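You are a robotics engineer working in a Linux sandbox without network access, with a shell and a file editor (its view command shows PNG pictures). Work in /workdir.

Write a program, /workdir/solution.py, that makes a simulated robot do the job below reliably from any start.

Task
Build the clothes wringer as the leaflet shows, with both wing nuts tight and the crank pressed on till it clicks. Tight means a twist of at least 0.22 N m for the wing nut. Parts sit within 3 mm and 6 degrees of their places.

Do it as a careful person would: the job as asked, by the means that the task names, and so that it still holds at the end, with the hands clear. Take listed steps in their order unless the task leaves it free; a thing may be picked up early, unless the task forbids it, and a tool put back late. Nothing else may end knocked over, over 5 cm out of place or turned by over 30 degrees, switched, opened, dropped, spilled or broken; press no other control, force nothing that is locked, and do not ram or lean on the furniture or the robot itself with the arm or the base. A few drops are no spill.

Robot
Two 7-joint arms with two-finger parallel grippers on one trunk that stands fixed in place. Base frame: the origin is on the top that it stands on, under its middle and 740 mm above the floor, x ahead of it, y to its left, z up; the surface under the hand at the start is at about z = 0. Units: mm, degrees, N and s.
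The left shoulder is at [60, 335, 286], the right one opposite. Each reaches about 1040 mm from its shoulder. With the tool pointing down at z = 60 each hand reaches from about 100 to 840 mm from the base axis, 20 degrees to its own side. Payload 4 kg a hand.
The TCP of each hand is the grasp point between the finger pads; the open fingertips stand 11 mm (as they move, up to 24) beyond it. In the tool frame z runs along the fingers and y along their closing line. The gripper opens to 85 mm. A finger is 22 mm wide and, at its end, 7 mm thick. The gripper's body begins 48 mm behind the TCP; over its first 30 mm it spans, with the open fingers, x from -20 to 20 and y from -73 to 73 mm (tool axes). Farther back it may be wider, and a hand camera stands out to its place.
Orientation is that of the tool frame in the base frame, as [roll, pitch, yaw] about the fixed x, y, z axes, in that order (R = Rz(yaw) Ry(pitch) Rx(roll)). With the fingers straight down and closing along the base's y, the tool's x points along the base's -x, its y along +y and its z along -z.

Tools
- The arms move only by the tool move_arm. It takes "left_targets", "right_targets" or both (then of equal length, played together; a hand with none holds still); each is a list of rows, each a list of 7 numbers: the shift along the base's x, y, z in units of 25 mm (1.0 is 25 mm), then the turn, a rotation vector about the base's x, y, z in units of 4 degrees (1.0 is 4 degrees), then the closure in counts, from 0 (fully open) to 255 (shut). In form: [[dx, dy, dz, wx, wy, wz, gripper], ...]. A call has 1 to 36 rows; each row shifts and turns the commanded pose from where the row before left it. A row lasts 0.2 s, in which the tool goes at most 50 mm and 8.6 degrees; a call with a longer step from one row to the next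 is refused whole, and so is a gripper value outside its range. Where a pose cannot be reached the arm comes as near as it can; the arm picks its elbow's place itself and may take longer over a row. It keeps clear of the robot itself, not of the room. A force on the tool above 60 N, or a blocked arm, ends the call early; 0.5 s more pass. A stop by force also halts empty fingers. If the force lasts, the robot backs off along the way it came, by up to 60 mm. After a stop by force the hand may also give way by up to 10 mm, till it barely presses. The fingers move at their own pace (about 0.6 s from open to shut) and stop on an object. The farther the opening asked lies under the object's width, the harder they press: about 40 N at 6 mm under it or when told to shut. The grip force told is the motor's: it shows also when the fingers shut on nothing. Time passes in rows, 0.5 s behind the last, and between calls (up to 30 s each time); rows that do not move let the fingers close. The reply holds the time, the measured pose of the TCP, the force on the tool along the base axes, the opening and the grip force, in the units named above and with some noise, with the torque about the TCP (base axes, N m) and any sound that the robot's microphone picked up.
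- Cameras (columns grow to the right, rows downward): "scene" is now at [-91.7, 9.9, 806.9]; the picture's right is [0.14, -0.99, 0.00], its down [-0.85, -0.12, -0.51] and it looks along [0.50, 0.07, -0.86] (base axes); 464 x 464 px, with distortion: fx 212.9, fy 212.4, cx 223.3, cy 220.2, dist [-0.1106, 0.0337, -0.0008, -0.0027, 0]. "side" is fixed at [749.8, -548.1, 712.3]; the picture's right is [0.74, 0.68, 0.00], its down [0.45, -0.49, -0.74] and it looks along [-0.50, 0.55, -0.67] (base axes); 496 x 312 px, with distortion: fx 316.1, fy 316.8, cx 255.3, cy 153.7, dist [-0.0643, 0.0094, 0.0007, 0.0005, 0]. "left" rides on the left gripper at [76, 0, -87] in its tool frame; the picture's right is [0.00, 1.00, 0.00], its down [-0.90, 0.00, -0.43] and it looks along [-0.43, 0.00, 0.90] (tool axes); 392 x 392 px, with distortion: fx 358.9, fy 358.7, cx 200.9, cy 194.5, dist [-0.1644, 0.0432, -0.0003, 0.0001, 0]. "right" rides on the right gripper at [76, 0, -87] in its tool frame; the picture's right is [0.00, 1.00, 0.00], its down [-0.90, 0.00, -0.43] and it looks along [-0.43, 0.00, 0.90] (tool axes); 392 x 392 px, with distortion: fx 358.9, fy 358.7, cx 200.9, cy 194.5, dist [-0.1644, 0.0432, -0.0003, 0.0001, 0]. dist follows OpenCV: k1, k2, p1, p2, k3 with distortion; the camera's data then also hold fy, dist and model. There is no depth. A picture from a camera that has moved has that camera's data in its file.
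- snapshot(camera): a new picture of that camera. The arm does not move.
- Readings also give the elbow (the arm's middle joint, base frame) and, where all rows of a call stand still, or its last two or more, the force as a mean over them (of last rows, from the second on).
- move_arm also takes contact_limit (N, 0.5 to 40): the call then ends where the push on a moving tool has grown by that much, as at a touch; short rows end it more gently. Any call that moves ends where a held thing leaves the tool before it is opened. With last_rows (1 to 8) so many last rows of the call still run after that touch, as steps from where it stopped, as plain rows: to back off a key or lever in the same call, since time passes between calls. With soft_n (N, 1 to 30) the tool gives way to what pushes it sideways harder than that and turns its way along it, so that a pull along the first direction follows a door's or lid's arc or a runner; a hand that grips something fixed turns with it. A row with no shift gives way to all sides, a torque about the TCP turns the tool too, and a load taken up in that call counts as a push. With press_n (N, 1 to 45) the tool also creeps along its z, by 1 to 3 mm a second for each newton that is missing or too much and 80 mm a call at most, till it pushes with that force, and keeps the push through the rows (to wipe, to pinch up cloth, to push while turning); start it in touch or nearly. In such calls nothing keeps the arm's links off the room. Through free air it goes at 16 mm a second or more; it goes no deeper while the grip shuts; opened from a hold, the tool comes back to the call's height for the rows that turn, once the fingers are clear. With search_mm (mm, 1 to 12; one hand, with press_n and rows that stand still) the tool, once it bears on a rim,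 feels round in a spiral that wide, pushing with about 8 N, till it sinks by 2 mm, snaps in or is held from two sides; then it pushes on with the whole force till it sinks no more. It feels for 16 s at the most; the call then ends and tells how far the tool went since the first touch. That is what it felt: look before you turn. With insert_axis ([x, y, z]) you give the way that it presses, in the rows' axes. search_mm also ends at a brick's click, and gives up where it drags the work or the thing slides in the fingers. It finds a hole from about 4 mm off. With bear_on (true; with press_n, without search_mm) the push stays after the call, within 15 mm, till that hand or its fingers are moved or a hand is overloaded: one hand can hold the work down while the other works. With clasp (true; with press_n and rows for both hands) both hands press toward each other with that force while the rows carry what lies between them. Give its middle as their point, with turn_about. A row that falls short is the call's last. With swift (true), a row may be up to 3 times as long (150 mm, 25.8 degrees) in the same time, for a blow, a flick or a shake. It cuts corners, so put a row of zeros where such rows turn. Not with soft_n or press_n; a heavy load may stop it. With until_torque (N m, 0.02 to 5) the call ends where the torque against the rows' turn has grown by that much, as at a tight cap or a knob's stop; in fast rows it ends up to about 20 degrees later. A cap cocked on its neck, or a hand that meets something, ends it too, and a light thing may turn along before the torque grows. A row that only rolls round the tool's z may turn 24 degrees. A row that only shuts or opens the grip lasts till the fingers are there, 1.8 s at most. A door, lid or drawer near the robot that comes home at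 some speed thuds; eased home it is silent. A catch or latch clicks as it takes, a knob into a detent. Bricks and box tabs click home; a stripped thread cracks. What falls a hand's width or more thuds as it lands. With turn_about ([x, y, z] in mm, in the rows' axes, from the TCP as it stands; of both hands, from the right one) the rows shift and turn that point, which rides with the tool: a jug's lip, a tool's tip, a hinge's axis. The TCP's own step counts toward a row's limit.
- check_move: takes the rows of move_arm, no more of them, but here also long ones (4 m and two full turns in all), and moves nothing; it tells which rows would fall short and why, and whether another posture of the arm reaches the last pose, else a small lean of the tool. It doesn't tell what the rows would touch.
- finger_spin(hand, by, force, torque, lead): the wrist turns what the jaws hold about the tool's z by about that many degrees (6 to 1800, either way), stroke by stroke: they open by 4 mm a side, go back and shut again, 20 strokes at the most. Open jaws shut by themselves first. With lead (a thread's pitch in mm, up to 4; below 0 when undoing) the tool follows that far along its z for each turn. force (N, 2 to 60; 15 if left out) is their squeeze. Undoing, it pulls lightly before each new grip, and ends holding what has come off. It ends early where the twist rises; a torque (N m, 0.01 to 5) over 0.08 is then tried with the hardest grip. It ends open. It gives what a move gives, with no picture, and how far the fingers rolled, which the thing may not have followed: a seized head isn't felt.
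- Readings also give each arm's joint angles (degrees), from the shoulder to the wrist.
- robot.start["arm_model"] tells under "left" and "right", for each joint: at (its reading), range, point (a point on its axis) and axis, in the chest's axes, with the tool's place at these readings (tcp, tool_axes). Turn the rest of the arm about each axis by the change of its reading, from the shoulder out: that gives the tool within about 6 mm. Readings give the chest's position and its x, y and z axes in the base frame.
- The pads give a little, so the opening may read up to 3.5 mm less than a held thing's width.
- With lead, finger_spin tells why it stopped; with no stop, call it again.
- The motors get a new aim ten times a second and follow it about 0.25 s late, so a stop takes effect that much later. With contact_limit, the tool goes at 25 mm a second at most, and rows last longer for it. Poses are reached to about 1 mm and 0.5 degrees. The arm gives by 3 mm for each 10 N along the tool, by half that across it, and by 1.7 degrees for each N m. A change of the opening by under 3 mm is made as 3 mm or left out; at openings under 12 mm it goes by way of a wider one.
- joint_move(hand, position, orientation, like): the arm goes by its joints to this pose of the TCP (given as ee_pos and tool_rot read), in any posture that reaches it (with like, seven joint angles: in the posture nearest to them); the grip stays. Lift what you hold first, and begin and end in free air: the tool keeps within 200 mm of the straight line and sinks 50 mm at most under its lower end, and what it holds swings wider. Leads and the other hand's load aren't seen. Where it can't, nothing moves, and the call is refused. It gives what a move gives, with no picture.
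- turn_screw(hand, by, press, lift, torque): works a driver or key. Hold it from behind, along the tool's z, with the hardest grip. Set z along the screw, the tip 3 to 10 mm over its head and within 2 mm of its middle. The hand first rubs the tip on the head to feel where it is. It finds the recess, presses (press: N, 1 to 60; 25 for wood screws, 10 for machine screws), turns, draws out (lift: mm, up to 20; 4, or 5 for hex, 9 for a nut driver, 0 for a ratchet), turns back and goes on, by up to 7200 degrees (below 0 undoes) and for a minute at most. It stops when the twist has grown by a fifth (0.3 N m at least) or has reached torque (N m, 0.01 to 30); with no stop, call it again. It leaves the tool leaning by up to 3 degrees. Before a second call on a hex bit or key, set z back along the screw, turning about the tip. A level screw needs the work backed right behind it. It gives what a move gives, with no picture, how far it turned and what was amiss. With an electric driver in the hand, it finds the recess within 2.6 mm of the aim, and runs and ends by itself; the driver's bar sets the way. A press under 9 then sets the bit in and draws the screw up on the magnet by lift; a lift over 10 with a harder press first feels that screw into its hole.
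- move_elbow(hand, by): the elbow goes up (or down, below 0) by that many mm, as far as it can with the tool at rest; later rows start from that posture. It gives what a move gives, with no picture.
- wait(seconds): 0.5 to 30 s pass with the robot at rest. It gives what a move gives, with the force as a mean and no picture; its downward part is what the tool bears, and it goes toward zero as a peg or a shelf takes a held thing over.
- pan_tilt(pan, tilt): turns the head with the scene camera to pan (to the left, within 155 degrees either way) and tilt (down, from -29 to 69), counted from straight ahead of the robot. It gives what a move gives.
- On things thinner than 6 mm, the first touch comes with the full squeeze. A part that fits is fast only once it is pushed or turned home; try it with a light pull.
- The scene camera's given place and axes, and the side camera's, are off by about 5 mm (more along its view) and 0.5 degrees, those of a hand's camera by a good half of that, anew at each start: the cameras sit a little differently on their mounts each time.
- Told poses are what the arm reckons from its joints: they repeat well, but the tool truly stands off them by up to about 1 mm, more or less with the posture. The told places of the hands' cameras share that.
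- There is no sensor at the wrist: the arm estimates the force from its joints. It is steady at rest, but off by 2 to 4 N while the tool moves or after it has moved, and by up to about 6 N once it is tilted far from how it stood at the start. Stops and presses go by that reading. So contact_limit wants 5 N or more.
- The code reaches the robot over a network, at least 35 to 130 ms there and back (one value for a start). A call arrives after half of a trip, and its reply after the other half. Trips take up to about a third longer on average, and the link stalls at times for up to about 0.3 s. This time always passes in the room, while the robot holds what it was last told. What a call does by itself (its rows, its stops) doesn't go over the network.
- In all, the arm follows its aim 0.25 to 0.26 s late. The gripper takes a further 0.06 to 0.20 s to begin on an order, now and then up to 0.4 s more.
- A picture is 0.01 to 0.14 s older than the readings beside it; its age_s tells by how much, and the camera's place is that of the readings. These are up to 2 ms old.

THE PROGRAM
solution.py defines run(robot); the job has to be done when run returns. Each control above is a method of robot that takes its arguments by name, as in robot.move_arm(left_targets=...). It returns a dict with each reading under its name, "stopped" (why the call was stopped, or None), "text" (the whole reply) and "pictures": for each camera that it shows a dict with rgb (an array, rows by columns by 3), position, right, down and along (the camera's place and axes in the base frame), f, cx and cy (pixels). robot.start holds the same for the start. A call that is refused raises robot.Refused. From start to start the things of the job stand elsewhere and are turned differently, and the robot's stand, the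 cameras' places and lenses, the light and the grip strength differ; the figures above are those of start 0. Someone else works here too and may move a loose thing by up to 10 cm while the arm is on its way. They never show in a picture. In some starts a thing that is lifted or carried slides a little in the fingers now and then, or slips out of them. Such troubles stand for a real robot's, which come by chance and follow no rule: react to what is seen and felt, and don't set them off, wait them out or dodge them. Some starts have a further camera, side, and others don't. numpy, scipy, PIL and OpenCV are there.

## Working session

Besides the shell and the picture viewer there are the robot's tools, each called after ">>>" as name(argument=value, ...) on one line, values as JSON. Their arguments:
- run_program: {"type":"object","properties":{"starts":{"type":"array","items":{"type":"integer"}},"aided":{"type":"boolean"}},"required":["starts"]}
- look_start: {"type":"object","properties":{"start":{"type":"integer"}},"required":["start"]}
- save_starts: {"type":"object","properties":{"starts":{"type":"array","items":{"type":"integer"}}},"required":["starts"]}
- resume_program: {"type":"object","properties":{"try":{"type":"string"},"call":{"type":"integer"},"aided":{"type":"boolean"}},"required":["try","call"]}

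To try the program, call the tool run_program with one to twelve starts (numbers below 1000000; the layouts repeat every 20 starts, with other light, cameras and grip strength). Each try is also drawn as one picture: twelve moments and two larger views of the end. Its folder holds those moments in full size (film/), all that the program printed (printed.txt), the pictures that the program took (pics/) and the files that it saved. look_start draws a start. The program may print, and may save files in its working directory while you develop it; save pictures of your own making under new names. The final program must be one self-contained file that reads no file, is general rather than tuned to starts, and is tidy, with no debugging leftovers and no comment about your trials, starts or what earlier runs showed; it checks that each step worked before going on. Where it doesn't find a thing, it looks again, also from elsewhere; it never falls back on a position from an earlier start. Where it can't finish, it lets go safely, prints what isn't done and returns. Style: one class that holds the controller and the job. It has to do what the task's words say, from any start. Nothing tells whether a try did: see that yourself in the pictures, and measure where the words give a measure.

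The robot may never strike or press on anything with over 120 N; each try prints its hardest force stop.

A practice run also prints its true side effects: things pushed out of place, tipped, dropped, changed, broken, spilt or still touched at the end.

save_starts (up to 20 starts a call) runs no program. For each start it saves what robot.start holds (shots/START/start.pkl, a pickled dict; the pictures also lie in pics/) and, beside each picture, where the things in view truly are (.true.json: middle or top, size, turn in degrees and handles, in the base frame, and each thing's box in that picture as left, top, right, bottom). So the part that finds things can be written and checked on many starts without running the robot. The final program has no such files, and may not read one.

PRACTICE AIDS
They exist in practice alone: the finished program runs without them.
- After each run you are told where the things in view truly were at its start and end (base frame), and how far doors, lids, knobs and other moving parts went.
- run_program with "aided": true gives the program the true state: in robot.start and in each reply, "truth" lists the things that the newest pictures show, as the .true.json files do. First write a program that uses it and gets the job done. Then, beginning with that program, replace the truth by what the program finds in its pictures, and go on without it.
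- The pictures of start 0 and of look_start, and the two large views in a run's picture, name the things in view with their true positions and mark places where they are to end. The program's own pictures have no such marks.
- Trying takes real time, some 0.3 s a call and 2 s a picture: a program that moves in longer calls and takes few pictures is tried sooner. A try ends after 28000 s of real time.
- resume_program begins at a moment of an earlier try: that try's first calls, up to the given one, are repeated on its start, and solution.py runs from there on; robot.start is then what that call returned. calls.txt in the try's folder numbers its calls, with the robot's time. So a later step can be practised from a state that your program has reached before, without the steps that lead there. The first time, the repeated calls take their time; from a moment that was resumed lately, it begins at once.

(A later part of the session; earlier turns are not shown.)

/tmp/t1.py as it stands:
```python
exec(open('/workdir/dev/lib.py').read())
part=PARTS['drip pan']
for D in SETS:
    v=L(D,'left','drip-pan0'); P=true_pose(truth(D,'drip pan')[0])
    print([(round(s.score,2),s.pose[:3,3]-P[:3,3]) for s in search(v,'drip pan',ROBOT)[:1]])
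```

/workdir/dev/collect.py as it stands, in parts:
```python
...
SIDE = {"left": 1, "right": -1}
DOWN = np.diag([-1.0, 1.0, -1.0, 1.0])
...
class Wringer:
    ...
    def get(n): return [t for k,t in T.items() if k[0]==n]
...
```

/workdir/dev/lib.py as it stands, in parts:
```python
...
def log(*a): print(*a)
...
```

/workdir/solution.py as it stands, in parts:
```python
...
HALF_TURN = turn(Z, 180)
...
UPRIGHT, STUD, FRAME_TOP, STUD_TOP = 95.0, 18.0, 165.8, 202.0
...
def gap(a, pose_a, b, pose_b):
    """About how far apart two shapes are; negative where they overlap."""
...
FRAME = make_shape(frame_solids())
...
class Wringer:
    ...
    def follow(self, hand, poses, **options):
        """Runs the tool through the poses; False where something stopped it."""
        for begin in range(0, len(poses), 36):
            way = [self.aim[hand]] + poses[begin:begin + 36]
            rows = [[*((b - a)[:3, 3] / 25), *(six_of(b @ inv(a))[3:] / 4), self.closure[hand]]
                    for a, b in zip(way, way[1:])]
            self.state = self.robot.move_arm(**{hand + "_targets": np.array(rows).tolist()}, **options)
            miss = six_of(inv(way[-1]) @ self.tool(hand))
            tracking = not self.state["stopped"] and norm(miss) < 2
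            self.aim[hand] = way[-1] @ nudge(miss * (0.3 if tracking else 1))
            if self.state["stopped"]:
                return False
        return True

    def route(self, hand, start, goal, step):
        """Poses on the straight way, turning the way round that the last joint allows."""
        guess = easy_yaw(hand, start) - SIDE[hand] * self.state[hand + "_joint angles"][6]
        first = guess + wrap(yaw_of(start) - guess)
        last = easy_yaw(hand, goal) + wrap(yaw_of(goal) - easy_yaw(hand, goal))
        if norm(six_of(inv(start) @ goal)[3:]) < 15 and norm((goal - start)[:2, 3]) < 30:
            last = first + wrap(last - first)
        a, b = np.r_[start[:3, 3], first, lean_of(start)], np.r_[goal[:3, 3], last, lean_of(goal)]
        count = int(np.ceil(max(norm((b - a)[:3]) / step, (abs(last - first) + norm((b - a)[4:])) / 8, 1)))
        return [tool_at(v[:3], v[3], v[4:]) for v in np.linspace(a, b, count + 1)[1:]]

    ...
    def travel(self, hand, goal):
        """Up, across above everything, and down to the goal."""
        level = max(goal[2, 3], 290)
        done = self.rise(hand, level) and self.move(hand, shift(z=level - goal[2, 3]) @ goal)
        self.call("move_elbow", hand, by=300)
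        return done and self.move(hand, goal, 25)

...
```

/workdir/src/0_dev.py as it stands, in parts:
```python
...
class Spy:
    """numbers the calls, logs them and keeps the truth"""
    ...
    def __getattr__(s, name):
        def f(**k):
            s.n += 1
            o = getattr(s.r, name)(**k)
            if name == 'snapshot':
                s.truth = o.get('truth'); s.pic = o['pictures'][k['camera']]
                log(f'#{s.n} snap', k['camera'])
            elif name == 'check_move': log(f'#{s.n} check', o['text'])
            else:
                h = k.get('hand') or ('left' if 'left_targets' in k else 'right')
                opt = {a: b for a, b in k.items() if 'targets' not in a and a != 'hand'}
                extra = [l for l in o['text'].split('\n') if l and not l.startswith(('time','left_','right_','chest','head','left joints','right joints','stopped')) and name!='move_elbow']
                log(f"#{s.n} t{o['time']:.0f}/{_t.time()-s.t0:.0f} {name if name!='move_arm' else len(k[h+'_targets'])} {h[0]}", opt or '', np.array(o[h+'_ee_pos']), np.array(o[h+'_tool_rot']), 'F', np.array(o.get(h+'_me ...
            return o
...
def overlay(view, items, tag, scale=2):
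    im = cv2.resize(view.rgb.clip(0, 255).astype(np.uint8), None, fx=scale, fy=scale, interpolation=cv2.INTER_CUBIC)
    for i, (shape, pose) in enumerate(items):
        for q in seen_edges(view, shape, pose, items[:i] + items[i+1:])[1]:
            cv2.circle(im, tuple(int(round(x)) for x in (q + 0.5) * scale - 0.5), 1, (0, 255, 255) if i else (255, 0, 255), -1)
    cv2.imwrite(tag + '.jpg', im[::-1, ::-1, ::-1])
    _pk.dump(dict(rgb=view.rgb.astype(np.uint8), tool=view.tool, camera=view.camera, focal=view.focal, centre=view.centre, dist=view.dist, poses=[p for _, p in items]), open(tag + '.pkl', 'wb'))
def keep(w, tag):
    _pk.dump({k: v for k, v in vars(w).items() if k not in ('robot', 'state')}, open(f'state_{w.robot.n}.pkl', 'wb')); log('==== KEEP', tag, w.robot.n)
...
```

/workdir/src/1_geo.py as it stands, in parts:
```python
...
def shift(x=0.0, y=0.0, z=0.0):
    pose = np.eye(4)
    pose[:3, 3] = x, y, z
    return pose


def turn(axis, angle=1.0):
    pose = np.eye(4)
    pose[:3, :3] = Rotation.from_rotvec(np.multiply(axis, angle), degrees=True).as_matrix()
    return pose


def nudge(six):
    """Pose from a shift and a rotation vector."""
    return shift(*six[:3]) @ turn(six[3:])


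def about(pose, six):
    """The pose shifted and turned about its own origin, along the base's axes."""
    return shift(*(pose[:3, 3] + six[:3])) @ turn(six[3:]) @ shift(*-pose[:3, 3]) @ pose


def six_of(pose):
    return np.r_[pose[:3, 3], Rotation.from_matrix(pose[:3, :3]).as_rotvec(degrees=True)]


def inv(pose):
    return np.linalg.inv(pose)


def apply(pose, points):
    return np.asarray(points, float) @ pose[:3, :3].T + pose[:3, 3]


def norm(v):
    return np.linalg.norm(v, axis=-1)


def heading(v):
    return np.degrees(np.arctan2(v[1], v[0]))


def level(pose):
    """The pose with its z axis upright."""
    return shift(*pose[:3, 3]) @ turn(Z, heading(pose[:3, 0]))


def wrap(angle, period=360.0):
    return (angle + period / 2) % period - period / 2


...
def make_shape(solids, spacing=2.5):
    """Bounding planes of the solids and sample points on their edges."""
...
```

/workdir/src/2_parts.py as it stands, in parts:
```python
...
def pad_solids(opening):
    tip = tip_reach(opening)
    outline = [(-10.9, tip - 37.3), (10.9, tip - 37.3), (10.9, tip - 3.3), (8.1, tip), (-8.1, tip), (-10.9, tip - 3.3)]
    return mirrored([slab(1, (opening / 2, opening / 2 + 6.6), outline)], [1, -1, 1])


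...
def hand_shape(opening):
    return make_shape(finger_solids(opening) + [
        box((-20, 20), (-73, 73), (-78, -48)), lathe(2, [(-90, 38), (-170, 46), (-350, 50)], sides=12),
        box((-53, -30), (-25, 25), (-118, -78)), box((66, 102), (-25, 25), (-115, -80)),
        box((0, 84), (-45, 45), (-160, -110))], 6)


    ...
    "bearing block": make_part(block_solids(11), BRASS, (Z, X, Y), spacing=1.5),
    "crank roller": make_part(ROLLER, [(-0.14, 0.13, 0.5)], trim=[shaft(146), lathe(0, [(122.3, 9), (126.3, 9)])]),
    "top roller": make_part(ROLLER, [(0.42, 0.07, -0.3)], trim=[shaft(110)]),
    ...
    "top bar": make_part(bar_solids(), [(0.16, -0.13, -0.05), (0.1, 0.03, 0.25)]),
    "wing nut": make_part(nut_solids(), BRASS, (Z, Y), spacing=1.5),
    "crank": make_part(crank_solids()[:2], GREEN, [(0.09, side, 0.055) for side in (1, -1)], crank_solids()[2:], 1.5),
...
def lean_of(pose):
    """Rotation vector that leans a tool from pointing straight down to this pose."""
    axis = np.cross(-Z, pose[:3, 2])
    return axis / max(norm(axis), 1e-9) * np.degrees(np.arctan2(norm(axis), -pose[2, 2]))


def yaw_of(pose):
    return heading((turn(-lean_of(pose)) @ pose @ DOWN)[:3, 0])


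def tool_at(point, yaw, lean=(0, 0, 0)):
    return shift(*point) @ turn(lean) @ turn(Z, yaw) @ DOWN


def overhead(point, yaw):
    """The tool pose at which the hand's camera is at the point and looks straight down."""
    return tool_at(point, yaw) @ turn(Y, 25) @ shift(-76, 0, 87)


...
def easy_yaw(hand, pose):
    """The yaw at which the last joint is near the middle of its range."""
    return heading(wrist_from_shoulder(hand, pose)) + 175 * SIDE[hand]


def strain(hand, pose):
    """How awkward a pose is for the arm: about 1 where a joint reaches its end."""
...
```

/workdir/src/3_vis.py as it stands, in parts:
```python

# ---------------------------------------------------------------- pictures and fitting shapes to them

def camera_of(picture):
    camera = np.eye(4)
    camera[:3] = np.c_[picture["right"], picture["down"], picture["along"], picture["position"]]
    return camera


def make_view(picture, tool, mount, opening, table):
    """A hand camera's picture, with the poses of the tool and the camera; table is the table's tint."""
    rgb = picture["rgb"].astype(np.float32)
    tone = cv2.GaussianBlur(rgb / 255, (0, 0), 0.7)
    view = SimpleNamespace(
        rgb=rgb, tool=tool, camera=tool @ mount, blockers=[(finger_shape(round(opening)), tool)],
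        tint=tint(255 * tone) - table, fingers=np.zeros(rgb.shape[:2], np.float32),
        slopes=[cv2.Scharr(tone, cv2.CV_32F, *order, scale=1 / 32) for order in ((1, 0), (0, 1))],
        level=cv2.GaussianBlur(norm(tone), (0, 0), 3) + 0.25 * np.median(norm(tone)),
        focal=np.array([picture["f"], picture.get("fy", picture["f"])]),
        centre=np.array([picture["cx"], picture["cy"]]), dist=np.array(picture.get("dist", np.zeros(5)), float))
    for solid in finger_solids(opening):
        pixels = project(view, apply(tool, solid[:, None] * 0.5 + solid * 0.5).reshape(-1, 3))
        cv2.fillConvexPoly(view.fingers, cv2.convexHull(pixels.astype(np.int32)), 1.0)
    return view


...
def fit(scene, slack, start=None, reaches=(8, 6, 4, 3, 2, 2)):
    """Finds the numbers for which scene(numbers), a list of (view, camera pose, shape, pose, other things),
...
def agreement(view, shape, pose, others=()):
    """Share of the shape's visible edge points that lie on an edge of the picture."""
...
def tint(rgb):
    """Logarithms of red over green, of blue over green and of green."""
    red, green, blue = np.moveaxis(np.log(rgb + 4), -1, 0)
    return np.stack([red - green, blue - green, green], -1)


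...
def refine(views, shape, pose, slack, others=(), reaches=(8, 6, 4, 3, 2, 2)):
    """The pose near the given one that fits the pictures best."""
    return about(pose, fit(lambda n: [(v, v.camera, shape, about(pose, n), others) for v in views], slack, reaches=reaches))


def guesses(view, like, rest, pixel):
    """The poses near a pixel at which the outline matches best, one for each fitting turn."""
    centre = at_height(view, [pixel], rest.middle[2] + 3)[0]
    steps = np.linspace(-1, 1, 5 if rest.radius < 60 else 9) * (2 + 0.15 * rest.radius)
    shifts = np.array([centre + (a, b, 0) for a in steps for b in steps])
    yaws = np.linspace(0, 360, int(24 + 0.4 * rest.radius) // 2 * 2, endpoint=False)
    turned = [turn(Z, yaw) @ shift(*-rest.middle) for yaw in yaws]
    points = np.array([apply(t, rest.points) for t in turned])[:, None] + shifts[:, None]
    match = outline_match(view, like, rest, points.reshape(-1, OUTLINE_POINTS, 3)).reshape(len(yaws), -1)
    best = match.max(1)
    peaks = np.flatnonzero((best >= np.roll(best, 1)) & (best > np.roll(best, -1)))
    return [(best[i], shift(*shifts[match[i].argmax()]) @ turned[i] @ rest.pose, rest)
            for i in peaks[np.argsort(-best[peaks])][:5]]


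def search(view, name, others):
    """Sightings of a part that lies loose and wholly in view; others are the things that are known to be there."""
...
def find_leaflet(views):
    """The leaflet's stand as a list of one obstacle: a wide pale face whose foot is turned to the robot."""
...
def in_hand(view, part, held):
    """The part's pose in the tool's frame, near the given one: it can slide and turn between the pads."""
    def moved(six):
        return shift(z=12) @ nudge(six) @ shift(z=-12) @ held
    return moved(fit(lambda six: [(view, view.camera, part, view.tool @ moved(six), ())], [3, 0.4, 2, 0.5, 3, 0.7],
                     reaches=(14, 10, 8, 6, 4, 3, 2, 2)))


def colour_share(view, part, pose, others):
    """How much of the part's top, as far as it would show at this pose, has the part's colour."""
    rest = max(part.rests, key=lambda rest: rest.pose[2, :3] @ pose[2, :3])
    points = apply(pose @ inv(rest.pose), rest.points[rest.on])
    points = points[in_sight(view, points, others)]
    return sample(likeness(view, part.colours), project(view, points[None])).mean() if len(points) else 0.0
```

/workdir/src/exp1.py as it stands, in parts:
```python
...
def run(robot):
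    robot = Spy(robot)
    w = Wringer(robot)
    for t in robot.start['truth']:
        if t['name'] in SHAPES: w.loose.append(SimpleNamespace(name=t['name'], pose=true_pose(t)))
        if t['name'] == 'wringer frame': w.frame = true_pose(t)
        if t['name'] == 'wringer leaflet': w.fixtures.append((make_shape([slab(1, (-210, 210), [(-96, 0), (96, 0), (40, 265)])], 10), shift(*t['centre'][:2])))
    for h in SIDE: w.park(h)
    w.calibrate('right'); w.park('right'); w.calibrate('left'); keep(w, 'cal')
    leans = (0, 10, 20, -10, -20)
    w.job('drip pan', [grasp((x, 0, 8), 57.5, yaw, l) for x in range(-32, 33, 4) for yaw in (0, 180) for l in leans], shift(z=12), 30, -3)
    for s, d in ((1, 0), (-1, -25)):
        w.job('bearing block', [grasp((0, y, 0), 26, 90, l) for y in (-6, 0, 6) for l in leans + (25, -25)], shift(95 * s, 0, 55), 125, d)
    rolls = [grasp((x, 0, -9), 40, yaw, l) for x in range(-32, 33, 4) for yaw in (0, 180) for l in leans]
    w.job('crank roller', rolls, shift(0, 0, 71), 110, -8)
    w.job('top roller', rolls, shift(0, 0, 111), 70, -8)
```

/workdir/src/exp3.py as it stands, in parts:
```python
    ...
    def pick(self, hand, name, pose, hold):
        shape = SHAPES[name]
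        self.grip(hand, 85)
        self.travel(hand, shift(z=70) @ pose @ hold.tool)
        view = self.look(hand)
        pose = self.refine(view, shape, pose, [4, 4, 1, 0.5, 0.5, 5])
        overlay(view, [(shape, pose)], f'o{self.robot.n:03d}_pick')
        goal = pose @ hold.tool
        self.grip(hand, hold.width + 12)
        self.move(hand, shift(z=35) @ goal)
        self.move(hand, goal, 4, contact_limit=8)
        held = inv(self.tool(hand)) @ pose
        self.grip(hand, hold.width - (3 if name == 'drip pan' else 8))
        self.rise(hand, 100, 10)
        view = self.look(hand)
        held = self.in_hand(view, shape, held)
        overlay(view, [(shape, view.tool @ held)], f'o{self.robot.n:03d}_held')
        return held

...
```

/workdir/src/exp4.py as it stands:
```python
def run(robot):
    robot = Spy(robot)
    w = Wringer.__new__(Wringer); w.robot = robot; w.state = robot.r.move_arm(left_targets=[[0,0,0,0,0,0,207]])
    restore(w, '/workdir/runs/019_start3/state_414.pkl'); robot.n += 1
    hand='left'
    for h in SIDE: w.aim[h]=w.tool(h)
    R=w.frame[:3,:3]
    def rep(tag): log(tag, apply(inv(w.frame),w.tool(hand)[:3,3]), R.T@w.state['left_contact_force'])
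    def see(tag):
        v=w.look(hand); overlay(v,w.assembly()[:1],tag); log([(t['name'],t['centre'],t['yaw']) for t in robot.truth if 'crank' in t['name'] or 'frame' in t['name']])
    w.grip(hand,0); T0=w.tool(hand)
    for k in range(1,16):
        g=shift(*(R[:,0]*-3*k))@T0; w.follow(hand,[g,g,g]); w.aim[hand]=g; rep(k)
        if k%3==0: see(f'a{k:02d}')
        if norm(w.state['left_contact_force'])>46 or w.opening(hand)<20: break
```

```bash
cd /workdir; python3 - <<'EOF'
p='/workdir/src/3_vis.py'; s=open(p).read()
s=s.replace('''    return [(best[i], shift(*shifts[match[i].argmax()]) @ turned[i] @ rest.pose, rest)
            for i in peaks[np.argsort(-best[peaks])][:5]]''','''    return [(best[i], shift(*shifts[match[i].argmax()]) @ turned[i] @ rest.pose @ shift(along), rest)
            for i in peaks[np.argsort(-best[peaks])][:5] for along in ((0,) if rest.radius < 60 else (0, -8, 8))]''')
s=s.replace('''"""The poses near a pixel at which the outline matches best, one for each fitting turn."""''','''"""The poses near a pixel at which the outline matches best: for each fitting turn one, or a row of three."""''')
open(p,'w').write(s)
EOF
python3 /tmp/t1.py
cat > src/4_ctl.py <<'EOF'


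# ---------------------------------------------------------------- the controller and the job

TRAVEL, SURE = 290.0, 1.0
SURVEY = [("left", 400), ("left", 200), ("right", -400), ("right", -200), ("right", 0)]


def require(condition, trouble):
    if not condition:
        raise RuntimeError(trouble)


class Wringer:
    """One hand works at a time, by its own camera, while the other waits at the side."""

    def __init__(self, robot):
        self.robot = robot
        self.state = robot.start
        self.hand = "right"
        self.aim = self.tool()
        self.closure = 0
        self.told = {hand: inv(self.tool(hand)) @ camera_of(robot.start["pictures"][hand]) for hand in SIDE}
        self.mount = dict(self.told)
        self.table = {}
        self.frames = {}
        self.fixtures = list(ROBOT)
        self.todo = list(STEPS)
        self.built, self.loose, self.shunned = [], [], []
        self.load = None

    # ------------------------------------------------------------ moving

    def reading(self, name):
        return self.state[f"{self.hand}_{name}"]

    def tool(self, hand=None):
        hand = hand or self.hand
        pose = shift(*self.state[hand + "_ee_pos"])
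        pose[:3, :3] = Rotation.from_euler("xyz", self.state[hand + "_tool_rot"], degrees=True).as_matrix()
        return pose

    def follow(self, poses, **options):
        """Runs the tool through the poses; False where something stopped it."""
        for begin in range(0, len(poses), 36):
            way = [self.aim] + poses[begin:begin + 36]
            rows = [[*((b - a)[:3, 3] / 25), *(six_of(b @ inv(a))[3:] / 4), self.closure] for a, b in zip(way, way[1:])]
            self.state = self.robot.move_arm(**{self.hand + "_targets": np.array(rows).tolist()}, **options)
            miss = six_of(inv(way[-1]) @ self.tool())
            tracking = not self.state["stopped"] and norm(miss) < 2
            self.aim = way[-1] @ nudge(miss * (0.3 if tracking else 1))
            require(not self.load or self.gripping(), "it slipped out of the fingers")
            if self.state["stopped"]:
                return False
        return True

    def route(self, goal, step):
        """Poses on the straight way, turning the way round that the last joint allows."""
        hand, start = self.hand, self.aim
        guess = easy_yaw(hand, start) - SIDE[hand] * self.reading("joint angles")[6]
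        first = guess + wrap(yaw_of(start) - guess)
        last = easy_yaw(hand, goal) + wrap(yaw_of(goal) - easy_yaw(hand, goal))
        if norm(six_of(inv(start) @ goal)[3:]) < 45 and norm((goal - start)[:2, 3]) < 100:
            last = first + wrap(last - first)
        a, b = np.r_[start[:3, 3], first, lean_of(start)], np.r_[goal[:3, 3], last, lean_of(goal)]
        count = int(np.ceil(max(norm((b - a)[:3]) / step, (abs(last - first) + norm((b - a)[4:])) / 8, 1)))
        return [tool_at(v[:3], v[3], v[4:]) for v in np.linspace(a, b, count + 1)[1:]]

    def move(self, goal, step=25.0, **options):
        return self.follow(self.route(goal, step) + [goal], **options)

    def rise(self, z=TRAVEL, step=25.0):
        if self.aim[2, 3] < z - 3:
            self.move(shift(z=z - self.aim[2, 3]) @ self.aim, step)

    def travel(self, goal):
        """Up, across above everything, and down to the goal."""
        above = shift(z=max(TRAVEL - goal[2, 3], 0)) @ goal
        for _ in range(3):
            self.rise(above[2, 3])
            self.move(above, 35)
            self.state = self.robot.move_elbow(hand=self.hand, by=300)
            self.aim = self.tool()
            if norm(six_of(inv(above) @ self.aim)) < 5:
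                self.move(goal)
                break
        require(norm(six_of(inv(goal) @ self.aim)) < 5, "the arm did not get there")

    def grip(self, opening):
        self.closure = int(np.clip(round(255 * (1 - opening / 85)), 0, 255))
        self.follow([self.aim] * 3)

    def gripping(self):
        return self.reading("grip_force") > 8

    def park(self):
        self.travel(tool_at([300, 520 * SIDE[self.hand], 360], 90 * SIDE[self.hand]))

    def use(self, hand):
        if hand != self.hand:
            self.park()
            self.hand, self.closure = hand, 0
            self.aim = self.tool()

    # ------------------------------------------------------------ looking

    def look(self):
        picture = self.robot.snapshot(camera=self.hand)["pictures"][self.hand]
        table = self.table.setdefault(self.hand, tint(np.median(picture["rgb"], axis=(0, 1))))
        tool = camera_of(picture) @ inv(self.told[self.hand])
        return make_view(picture, tool, self.mount[self.hand], self.reading("opening"), table)

    def vantages(self, point, height):
        """Tool poses for looking straight down on a point, the easiest first."""
        poses = [overhead([*point[:2], height + extra], yaw) for extra in (0, 80, 160) for yaw in range(0, 360, 45)]
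        return sorted(poses, key=lambda pose: strain(self.hand, pose) + pose[2, 3] / 200
                      + 3 * (self.room(pose, 85) < 20))

    def survey(self, x, y):
        """Pictures of the whole table from above, by hand."""
        views = {hand: [] for hand in SIDE}
        for hand, side in sorted(SURVEY, key=lambda spot: spot[0] != self.hand):
            self.use(hand)
            self.travel(overhead([x, side + y * SIDE[hand], 440], 90 * SIDE[hand]))
            views[hand].append(self.look())
        return views

    def calibrate(self, frame):
        """Finds the camera's true place on the hand, and the frame's pose as this hand sees it, from three sides."""
        views = []
        for yaw in 90 * SIDE[self.hand] * np.array([1, 2, 3]):
            self.travel(tool_at([*(frame[:2, 3] - 45 * turn(Z, yaw)[:2, 0]), 300], yaw))
            views.append(self.look())
        pads = make_shape(pad_solids(85.2))
        bare = [SimpleNamespace(**{**vars(view), "blockers": []}) for view in views]

        def unpack(numbers):
            return self.told[self.hand] @ nudge(numbers[3:]), about(frame, [*numbers[:2], 0, 0, 0, numbers[2]])

        def scene(numbers):
            mount, pose = unpack(numbers)
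            return ([(view, view.tool @ mount, FRAME, pose, self.assembly(pose)[1:]) for view in views]
                    + [(view, view.tool @ mount, pads, view.tool, ()) for view in bare])

        found = fit(scene, [6, 6, 3, 2, 2.5, 3.5, 0.2, 0.2, 0.2], reaches=(20, 16, 12, 8, 6, 4, 3, 2, 2))
        log('calibrate', found, [round(agreement(v, s, p, o), 2) for v, _, s, p, o in scene(found)], six_of(unpack(found)[1]))  #DEV
        require(min(agreement(view, FRAME, pose, others) for view, _, _, pose, others in scene(found)[:3]) > 0.35,
                "the frame is not where it seemed to be")
        self.mount[self.hand], self.frames[self.hand] = unpack(found)

    def find_frame(self, views):
        """Finds the frame unless it still stands where it was, with the same end marked as the crank's."""
        old = self.frames.get("left")
        if len(self.frames) == 2 and max(agreement(v, FRAME, old, self.assembly(old)[1:]) for v in views) > 0.5:
            return
        sightings = [sighting for view in views for sighting in search(view, "frame", self.fixtures)]
        require(sightings, "the frame is not to be seen")
        frame = shift(*max(sightings, key=lambda s: s.score).pose[:2, 3])
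        frame = frame @ turn(Z, heading(max(sightings, key=lambda s: s.score).pose[:3, 0]))
        if old is not None and frame[:3, 0] @ old[:3, 0] < 0:
            frame = frame @ HALF_TURN
        for hand in sorted(SIDE, key=lambda hand: hand != self.hand):
            self.use(hand)
            self.calibrate(frame)

    def look_round(self, attempt):
        """Finds the frame and all the parts that are still to be fitted; each attempt looks from other places."""
        views = self.survey(*[(330, 0), (250, 60), (410, -60), (330, 120)][attempt % 4])
        everything = views["left"] + views["right"]
        self.fixtures = ROBOT + (find_leaflet(everything) or self.fixtures[len(ROBOT):])
        self.find_frame(everything)
        for hand in SIDE:
            for view in views[hand]:
                view.camera = view.tool @ self.mount[hand]
        wanted = [step.name for step in self.todo]
        sightings = [sighting for name in set(wanted) for view in everything
                     for sighting in search(view, name, self.assembly() + self.fixtures) if sighting.score > SURE]
        self.loose = []
        for new in sorted(sightings, key=lambda sighting: -sighting.score):
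            if new.name in wanted and all(norm(new.middle - old.middle) > 18
                                          and gap(new.part, new.pose, old.part, old.pose) > -4 for old in self.loose):
                wanted.remove(new.name)
                self.loose.append(new)
                log('found', new.name, new.pose[:3, 3], round(heading(new.pose[:3, 0])), new.pose[2, :3], round(new.score, 2))  #DEV
        log('missing', wanted)  #DEV
        for v in everything: overlay(v, [(t.part, t.pose) for t in self.loose], f'o{self.robot.n:03d}_survey{everything.index(v) if 0 else [id(e) for e in everything].index(id(v))}')  #DEV

    def inspect(self, thing):
        """Renews the pose of a loose part from a near picture."""
        self.use("left" if thing.middle[1] > 0 else "right")
        for pose in self.vantages(thing.middle, 190 + 1.4 * thing.rest.radius)[:2]:
            self.travel(pose)
            view = self.look()
            sightings = [sighting for sighting in search(view, thing.name, self.assembly() + self.fixtures)
                         if sighting.score > SURE - 0.1 and norm(sighting.middle - thing.middle) < 25]
            log('inspect', thing.name, [(round(s.score, 2), s.pose[:3, 3], round(heading(s.pose[:3, 0])), s.pose[2, :3]) for s in sightings[:3]])  #DEV
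            overlay(view, [(s.part, s.pose) for s in sightings[:1]], f'o{self.robot.n:03d}_inspect')  #DEV
            if sightings:
                return vars(thing).update(vars(sightings[0]))
        raise RuntimeError("it is no longer where it was")

    def assembly(self, frame=None):
        frame = self.frames[self.hand] if frame is None else frame
        return [(FRAME, frame)] + [(part, frame @ place) for part, place in self.built]

    # ------------------------------------------------------------ choosing a hand and a hold

    def room(self, tool, opening, skip=None):
        """How far the hand would be from the things around it."""
        things = self.assembly() + self.fixtures + [(t.part, t.pose) for t in self.loose if t is not skip]
        return min(gap(hand_shape(round(opening)), tool, *thing) for thing in things)

    def plan(self, things, holds, places, lifts=(0,)):
        """The easiest way to take one of the things to one of the places, which are given in the frame."""
        @cache
        def taking(i, h):
            return 3 * np.exp(-self.room(things[i].pose @ holds[h].tool, holds[h].width + 11, things[i]) / 2)

        @cache
        def putting(p, h):
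            for lift in lifts:
                room = self.room(self.frames[self.hand] @ shift(z=lift) @ places[p] @ holds[h].tool,
                                 holds[h].width + 3, things[0] if len(things) == 1 else None)
                if room > 3:
                    break
            return 3 * np.exp(-room / 2) + (lift - lifts[0]) / 60, lift

        options = []
        for hand, (h, hold) in product(SIDE, enumerate(holds)):
            takes = [thing.pose @ hold.tool for thing in things]
            takes = [strain(hand, take) + 0.5 * sum(norm(six_of(inv(take) @ failed)) < 12 for failed in self.shunned)
                     for take in takes]
            puts = [strain(hand, self.frames[hand] @ place @ hold.tool) for place in places]
            options += [(hold.cost + a + b + 0.05 * (hand != self.hand), hand, h, i, p)
                        for (i, a), (p, b) in product(enumerate(takes), enumerate(puts))]
        best = SimpleNamespace(cost=4.5, hand=None)
        for cost, hand, h, i, p in sorted(options):
            if cost < best.cost and cost + taking(i, h) < best.cost and cost + taking(i, h) + putting(p, h)[0] < best.cost:
                best = SimpleNamespace(cost=cost + taking(i, h) + putting(p, h)[0], hand=hand, hold=holds[h],
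                                       thing=things[i], place=places[p], lift=putting(p, h)[1])
                best.dev = (cost, taking(i, h), putting(p, h), six_of(holds[h].tool @ DOWN), yaw_of(things[i].pose @ holds[h].tool), yaw_of(self.frames[hand] @ places[p] @ holds[h].tool))  #DEV
        log('plan', things[0].name, round(best.cost, 2), best.hand, getattr(best, 'dev', None))  #DEV
        return best

    def choose_crank_end(self):
        """Turns the frame's coordinates so that x points to the end at which the crank is easier to press on."""
        step, costs = STEPS[-1], []
        cranks = [thing for thing in self.loose if thing.name == step.name]
        require(cranks, "the crank is not to be seen")
        for end in (shift(), HALF_TURN):
            costs.append(self.plan(cranks, step.holds, [end @ step.seat @ t for t in step.turns]).cost)
        if costs[1] < costs[0]:
            self.frames = {hand: frame @ HALF_TURN for hand, frame in self.frames.items()}

    # ------------------------------------------------------------ taking and putting

    def take(self, plan):
        """Grips the part as planned, and notes how it sits in the hand before it is lifted."""
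        require(plan.hand, "no hand can get at it")
        self.use(plan.hand)
        thing, hold = plan.thing, plan.hold
        part, pose, views = thing.part, thing.pose, []
        self.shunned.append(pose @ hold.tool)
        others = self.assembly() + [(t.part, t.pose) for t in self.loose if t is not thing]
        for go, height, opening in ((self.travel, 55 + 0.6 * thing.rest.radius, hold.width + 11), (self.move, 26, None)):
            go(shift(z=height) @ pose @ hold.tool)
            views.append(self.look())
            pose = refine(views, part, pose, [3, 3, 1, 0.3, 0.3, 4], others)
            log('near', pose[:3, 3] - thing.pose[:3, 3], pose[:3, 3], six_of(pose @ inv(thing.pose))[3:], round(agreement(views[-1], part, pose, others), 2), round(colour_share(views[-1], part, pose, others), 2), truly(self, thing.name, pose))  #DEV
            overlay(views[-1], [(part, pose)], f'o{self.robot.n:03d}_near')  #DEV
            require(agreement(views[-1], part, pose, others) > 0.3, "it is no longer where it was")
            if opening:
                self.grip(opening)
        self.move(pose @ hold.tool, 2.5, contact_limit=8)
        require(norm((self.tool() - pose @ hold.tool)[:3, 3]) < 4, "the fingers met something")
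        self.grip(hold.width - hold.squeeze)
        require(self.gripping() and abs(self.reading("opening") - hold.width) < 4, "the fingers missed it")
        view = self.look()
        pose = refine([view], part, pose, [2, 2, 0.05, 0.1, 0.1, 3], others, (10, 8, 6, 4, 3, 2, 2))
        held = inv(view.tool) @ pose
        self.load = SimpleNamespace(part=part, hold=hold, held=held, seen=in_hand(view, part, held), origin=pose)
        log('held', six_of(held @ hold.tool), 'seen', six_of(self.load.seen @ hold.tool), round(agreement(view, part, pose, others), 2), round(agreement(view, part, view.tool @ self.load.seen), 2), truly(self, thing.name, pose))  #DEV
        overlay(view, [(part, pose)], f'o{self.robot.n:03d}_held')  #DEV
        self.loose = [t for t in self.loose if t is not thing]
        self.shunned.pop()
        self.rise(self.aim[2, 3] + 30, 6)

    def watch_load(self):
        """A picture, after which the held part's pose takes in any sliding."""
        load, view = self.load, self.look()
        seen = in_hand(view, load.part, load.seen)
        slid = norm(apply(seen, load.part.corners) - apply(load.seen, load.part.corners)).mean()
        log('watch', six_of(seen @ inv(load.seen)), round(slid, 2), round(agreement(view, load.part, view.tool @ seen), 2), truly(self, None, view.tool @ load.held))  #DEV
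        if slid > 1.5:
            load.held, load.seen = seen @ inv(load.seen) @ load.held, seen
        return view

    def let_go(self):
        """Opens the fingers a little, rises clear and opens them fully."""
        width = self.reading("opening")
        self.load = None
        self.grip(width + 11)
        self.rise(self.aim[2, 3] + 25, 5)
        self.rise(260)
        self.grip(85)

    def set_down(self, pose):
        """Lowers the held part to a pose till it bears, and lets go."""
        self.travel(shift(z=30) @ pose @ inv(self.load.held))
        self.watch_load()
        self.move(shift(z=8) @ pose @ inv(self.load.held), 4, contact_limit=8)
        self.move(shift(z=-3) @ pose @ inv(self.load.held), 1, contact_limit=6)
        pose = self.tool() @ self.load.held
        self.let_go()
        return pose

    def stand_up(self, thing):
        """Tips a lying part upright: a nut on to the top bar, a block where it lies."""
        if thing.name == "wing nut":
            spot = shift(z=NUT_SEAT)
        else:
            spot = inv(self.frames[self.hand]) @ shift(*thing.middle[:2], 4) @ thing.part.rests[0].pose
        plan = self.plan([thing], TIPPING_HOLDS[thing.name], [spot @ turn(Z, yaw) for yaw in range(0, 360, 20)])
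        self.take(plan)
        thing.pose = level(self.set_down(self.frames[self.hand] @ plan.place))
        thing.rest = thing.part.rests[0]
        thing.middle = apply(thing.pose @ inv(thing.rest.pose), thing.rest.middle)
        self.loose.append(thing)

    def aim_at(self, step, views):
        """The frame's pose, as the pictures show it around the step's seat."""
        frame = self.frames[self.hand]
        scenes = [[*self.assembly()[1:], (self.load.part, view.tool @ self.load.held)] for view in views]

        def fitted(shape, pose, slack):
            others = [[(FRAME, frame)] * (shape is PARTS["crank roller"]) + [o for o in scene if o[0] is not shape]
                      for scene in scenes]
            return about(pose, fit(lambda six: [(view, view.camera, shape, about(pose, six), rest)
                                                for view, rest in zip(views, others)], slack, reaches=(5, 4, 3, 2, 2)))

        frame = fitted(FRAME, frame, [0.8, 0.8, 0.5, 0.03, 0.03, 0.15])
        log('frame', six_of(inv(self.frames[self.hand]) @ frame), [round(agreement(v, FRAME, frame, o), 2) for v, o in zip(views, scenes)])  #DEV
        require(agreement(views[0], FRAME, frame, scenes[0]) > 0.3, "the frame has moved")
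        if step.guide:
            shape, place = step.guide
            slack = [0.6, 0.6, 0.05, 0.01, 0.01, 0.01] if shape is STUD else [1.5, 1.5, 0.5, 0.1, 0.1, 0.2]
            frame = fitted(shape, frame @ place, slack) @ inv(place)
            log('guide', six_of(inv(self.frames[self.hand]) @ frame))  #DEV
        overlay(views[-1], [scenes[-1][-1], (step.guide[0], frame @ step.guide[1]) if step.guide else (FRAME, frame)] + scenes[-1][:-1] * 0, f'o{self.robot.n:03d}_aim', scenes[-1][:-1])  #DEV
        return frame

    def insert(self, step, plan):
        """Brings the held part to its seat; where it meets an edge, draws back and tries a little to one side."""
        frame = self.frames[self.hand]
        across = np.array([Y, Z] if step.axis is X else [X, Y])

        def goal(distance, poke=(0, 0)):
            return frame @ shift(*(distance * step.axis + poke @ across)) @ plan.place @ inv(self.load.held)

        distance = step.catch + 7
        above = shift(z=max(TRAVEL - goal(distance)[2, 3], 0))
        self.travel(min((above @ shift(*side * frame[:3, 1]) @ goal(distance) for side in (70, -70)),
                        key=lambda pose: strain(self.hand, pose) + 3 * (self.room(pose, 85) < 20)))
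        first = self.watch_load()
        frame = self.aim_at(step, [first])
        self.move(above @ goal(distance))
        self.move(shift(z=max(0, 235 - goal(distance)[2, 3] - self.load.held[2, 3])) @ goal(distance), 12)
        self.move(goal(distance), 5, contact_limit=8)
        for poke in POKES:
            frame = self.aim_at(step, [first, self.watch_load()])
            self.move(goal(distance, poke), 2)
            self.move(goal(plan.lift or -3, poke), 1.3, contact_limit=6)
            distance = (apply(inv(frame), (self.tool() @ self.load.held)[:3, 3]) - plan.place[:3, 3]) @ step.axis
            log('POKE', step.name, poke, round(distance - plan.lift, 2))  #DEV
            if distance < plan.lift + (6 if step.axis is X else 2.5):
                return
            distance += 7
            self.move(goal(distance, poke), 2)
        raise RuntimeError("it does not go in")

    def seated(self, step, place, here=False):
        """Whether the part is seen in its seat, from where the hand is or from two other places."""
        frame = self.frames[self.hand]
        seat = frame @ place
        for vantage in [None] * here + self.vantages(apply(frame, place[:3, 3] * [0.7, 1, 1]), 420)[:2]:
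            if vantage is not None:
                self.travel(vantage)
            view, others = self.look(), self.assembly()
            pose = refine([view], step.part, seat, [1.5, 1.5, 1.5, 1, 1, 1], others, (5, 4, 3, 2, 2))
            edges, colour = agreement(view, step.part, pose, others), colour_share(view, step.part, pose, others)
            log('SEATED', step.name, six_of(inv(seat) @ pose), round(edges, 2), round(colour, 2), truly(self, step.name, seat))  #DEV
            overlay(view, [(step.part, pose)], f'o{self.robot.n:03d}_seated', others)  #DEV
            if edges > 0.4 and colour > 0.25 and norm((pose - seat)[:3, 3]) < 4:
                return True
        return False

    # ------------------------------------------------------------ the wing nuts and the crank

    def twist(self):
        """The torque against turning clockwise, as the resting arm reads it."""
        self.follow([self.aim] * 2)
        return self.reading("torque")[2]

    def roll(self, angle, pace, sink=0.0, **options):
        """Turns the tool clockwise about the vertical, sinking evenly."""
        count, start = int(np.ceil(abs(angle) / pace)) or 1, self.aim
        shares = np.arange(1, count + 1) / count
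        return self.follow([about(start, np.array([0, 0, -sink, 0, 0, -angle]) * share) for share in shares], **options)

    def spare_roll(self):
        """How far the wrist can comfortably go on turning clockwise."""
        return 90 + wrap(yaw_of(self.aim) - easy_yaw(self.hand, self.aim))

    def grip_nut(self, stud):
        """Finds the nut on its stud, and brings the open fingers round its wings; gives its height over the seat."""
        part, hold = PARTS["wing nut"], NUT_HOLDS[0]
        self.travel(tool_at(apply(stud, [0, 0, 75]), easy_yaw(self.hand, tool_at(stud[:3, 3], 0)) + 45))
        view = self.look()
        others = self.assembly()
        poses = [refine([view], part, stud @ shift(z=z) @ turn(Z, yaw), [0.5, 0.5, 2, 0.1, 0.1, 8], others)
                 for z in (2, 7) for yaw in range(0, 180, 15)]
        pose = max(poses, key=lambda p: agreement(view, part, p, others) + colour_share(view, part, p, others))
        log('nut on stud', six_of(inv(stud) @ pose), round(agreement(view, part, pose, others), 2), round(colour_share(view, part, pose, others), 2), truly(self, 'wing nut', pose))  #DEV
        overlay(view, [(part, pose)], f'o{self.robot.n:03d}_nut', others)  #DEV
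        require(agreement(view, part, pose, others) > 0.35 and colour_share(view, part, pose, others) > 0.25,
                "the nut is not on its stud")
        self.grip(hold.width + 12)
        goal = min((level(pose) @ t @ hold.tool for t in (shift(), HALF_TURN)),
                   key=lambda tool: abs(wrap(yaw_of(tool) - easy_yaw(self.hand, tool) - 20)))
        self.move(shift(z=25) @ goal)
        self.move(goal, 2.5, contact_limit=8)
        require(norm((self.tool() - goal)[:3, 3]) < 3, "the fingers met something")
        return (pose - stud)[2, 3]

    def tighten(self, step):
        """Screws the nut down by half turns, till the twist that it bears is well over what is asked."""
        stud = self.frames[self.hand] @ step.guide[1]
        height = self.grip_nut(stud)
        for _ in range(24):
            self.grip(32)
            require(self.gripping() and self.reading("opening") > 36, "the fingers missed the nut's wings")
            loaded = 0.0
            while self.spare_roll() > 5 and loaded < 0.42:
                angle = self.spare_roll()
                sink = min(angle * PITCH / 360, max(height, 0))
                free = self.roll(angle, 12 if height > 2 else 5, sink, until_torque=0.35)
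                height -= sink * (1 - self.spare_roll() / angle)
                for _ in range(0 if free else 6):
                    self.roll(1.5, 1.5)
                    loaded = self.twist()
                    if loaded > 0.6:
                        break
            loaded = self.twist()
            self.grip(52)
            twist = loaded - self.twist()
            log('STROKE', round(height, 2), loaded, round(twist, 2))  #DEV
            if loaded > 0.42 and twist > 0.28:
                return self.let_go()
            if self.spare_roll() < 60:
                self.roll(-180, 12)
            else:
                self.roll(-2, 2)
        raise RuntimeError("the nut does not get tight")

    def press_crank(self):
        """Pushes the held crank along the roller, ever harder, till it clicks."""
        push = -self.frames[self.hand][:3, 0]
        start = self.aim
        for depth in range(4, 40, 4):
            goal = shift(*depth * push) @ start
            free = self.follow([shift(*(depth - back) * push) @ start for back in (3, 2, 1, 0, 0, 0)])
            clicked = "snap" in self.state["text"] or "click" in self.state["text"]
            if free:
                self.aim = goal
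            if clicked or not free:
                break
        self.move(shift(*-0.5 * push) @ self.tool(), 3)
        require(clicked, "the crank did not click")

    def hang_crank(self, step, place):
        """Turns the crank by its hub till it hangs down, with the roller drawn back to the middle."""
        hub = self.frames[self.hand] @ step.seat
        rolled = six_of(inv(step.seat) @ place)[3]
        hold = min(CRANK_HOLDS, key=lambda h: h.cost + strain(self.hand, hub @ turn(X, rolled) @ h.tool)
                   + 3 * (self.room(hub @ turn(X, rolled) @ h.tool, 35) < 2))
        upright = turn(X, rolled) @ hold.tool
        self.load = None
        self.grip(36)
        for _ in range(6):
            view, others = self.look(), self.assembly()
            found = fit(lambda n: [(view, view.camera, step.part, hub @ shift(*n[:3]) @ turn(X, rolled + n[3]), others)],
                        [2, 0.7, 0.5, 10], reaches=(14, 10, 8, 6, 4, 3, 2, 2))
            rolled += found[3]
            pose = hub @ shift(*found[:3])
            log('CRANK', found, rolled, round(agreement(view, step.part, pose @ turn(X, rolled), others), 2), truly(self, 'crank', pose))  #DEV
            overlay(view, [(step.part, pose @ turn(X, rolled))], f'o{self.robot.n:03d}_crank', others)  #DEV
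            require(agreement(view, step.part, pose @ turn(X, rolled), others) > 0.3, "the crank is not on the roller")
            if abs(rolled) < 3 and abs(found[0]) < 1.5:
                break
            by = np.clip(-rolled, -32, 32)
            self.follow([pose @ turn(X, a) @ upright for a in np.linspace(six_of(inv(hub) @ self.aim @ inv(upright))[3], -by / 2, 7)])
            self.grip(16)
            self.follow([pose @ shift(-found[0] * s) @ turn(X, by * (s - 0.5)) @ upright for s in np.linspace(0, 1, 10)])
            self.grip(36)
            rolled += by
        self.move(shift(*-30 * self.aim[:3, 2]) @ self.aim, 5)
        self.let_go()

    # ------------------------------------------------------------ the job

    def fit_part(self, step):
        things = [thing for thing in self.loose if thing.name == step.name]
        require(things, "it is not to be seen")
        places = [step.seat @ t for t in step.turns]
        plan = self.plan(things, step.holds, places, step.lifts)
        thing = plan.thing if plan.hand else things[0]
        self.inspect(thing)
        if step.name in TIPPING_HOLDS and abs(thing.pose[2, 2]) < 0.7:
            self.stand_up(thing)
        plan = self.plan([thing], step.holds, places, step.lifts)
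        self.take(plan)
        self.insert(step, plan)
        if step.name == "crank":
            self.press_crank()
            return self.hang_crank(step, plan.place)
        self.let_go()
        if step.name == "wing nut":
            return self.tighten(step)
        require(self.seated(step, plan.place, here=True), "it does not sit in its place")

    def recover(self):
        """Puts back what the hand holds, and brings it up clear."""
        if self.load and self.gripping():
            self.set_down(self.load.origin)
        else:
            self.let_go()

    def persist(self, name, action):
        """Does something; where it fails, looks round again and has another go."""
        for attempt in range(5):
            try:
                if attempt:
                    self.recover()
                    self.look_round(attempt - 1)
                return action(attempt)
            except (RuntimeError, self.robot.Refused) as trouble:
                print(f"{name}: {trouble}")
                log('TROUBLE', name, trouble)  #DEV
        raise RuntimeError(name)

    def prepare(self, attempt):
        if not attempt:
            self.use("left")
            self.look_round(0)
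        self.choose_crank_end()

    def advance(self, attempt):
        step = self.todo[0]
        if not (attempt and not step.guide and self.seated(step, step.seat)):
            self.fit_part(step)
        self.built.append((step.part, step.seat))
        self.todo.pop(0)
        keep(self, step.name)  #DEV

    def build(self):
        try:
            if not self.frames:  #DEV
             self.persist("finding the parts", self.prepare)
            keep(self, 'prepared')  #DEV
            while self.todo:
                self.persist(self.todo[0].name, self.advance)
            print("The wringer is built.")
        except RuntimeError:
            print("Not done:", ", ".join(step.name for step in self.todo))
            self.recover()
        self.park()


def run(robot):
    robot = Spy(robot)  #DEV
    Wringer(robot).build()
EOF
```

```text
[(np.float64(1.37), array([ 0.13,  0.71, -1.01]))]
[(np.float64(1.41), array([-0.02, -0.55, -0.46]))]
[(np.float64(1.39), array([-0.61, -0.37, -1.01]))]
[(np.float64(1.39), array([ 0.49,  0.74, -0.43]))]
[(np.float64(1.21), array([ 0.52, -0.55, -0.44]))]
[(np.float64(1.36), array([ 0.18,  0.16, -1.18]))]
[(np.float64(1.29), array([ 0.02, -0.01, -0.81]))]
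[(np.float64(1.28), array([-0.07,  0.38, -0.8 ]))]
```

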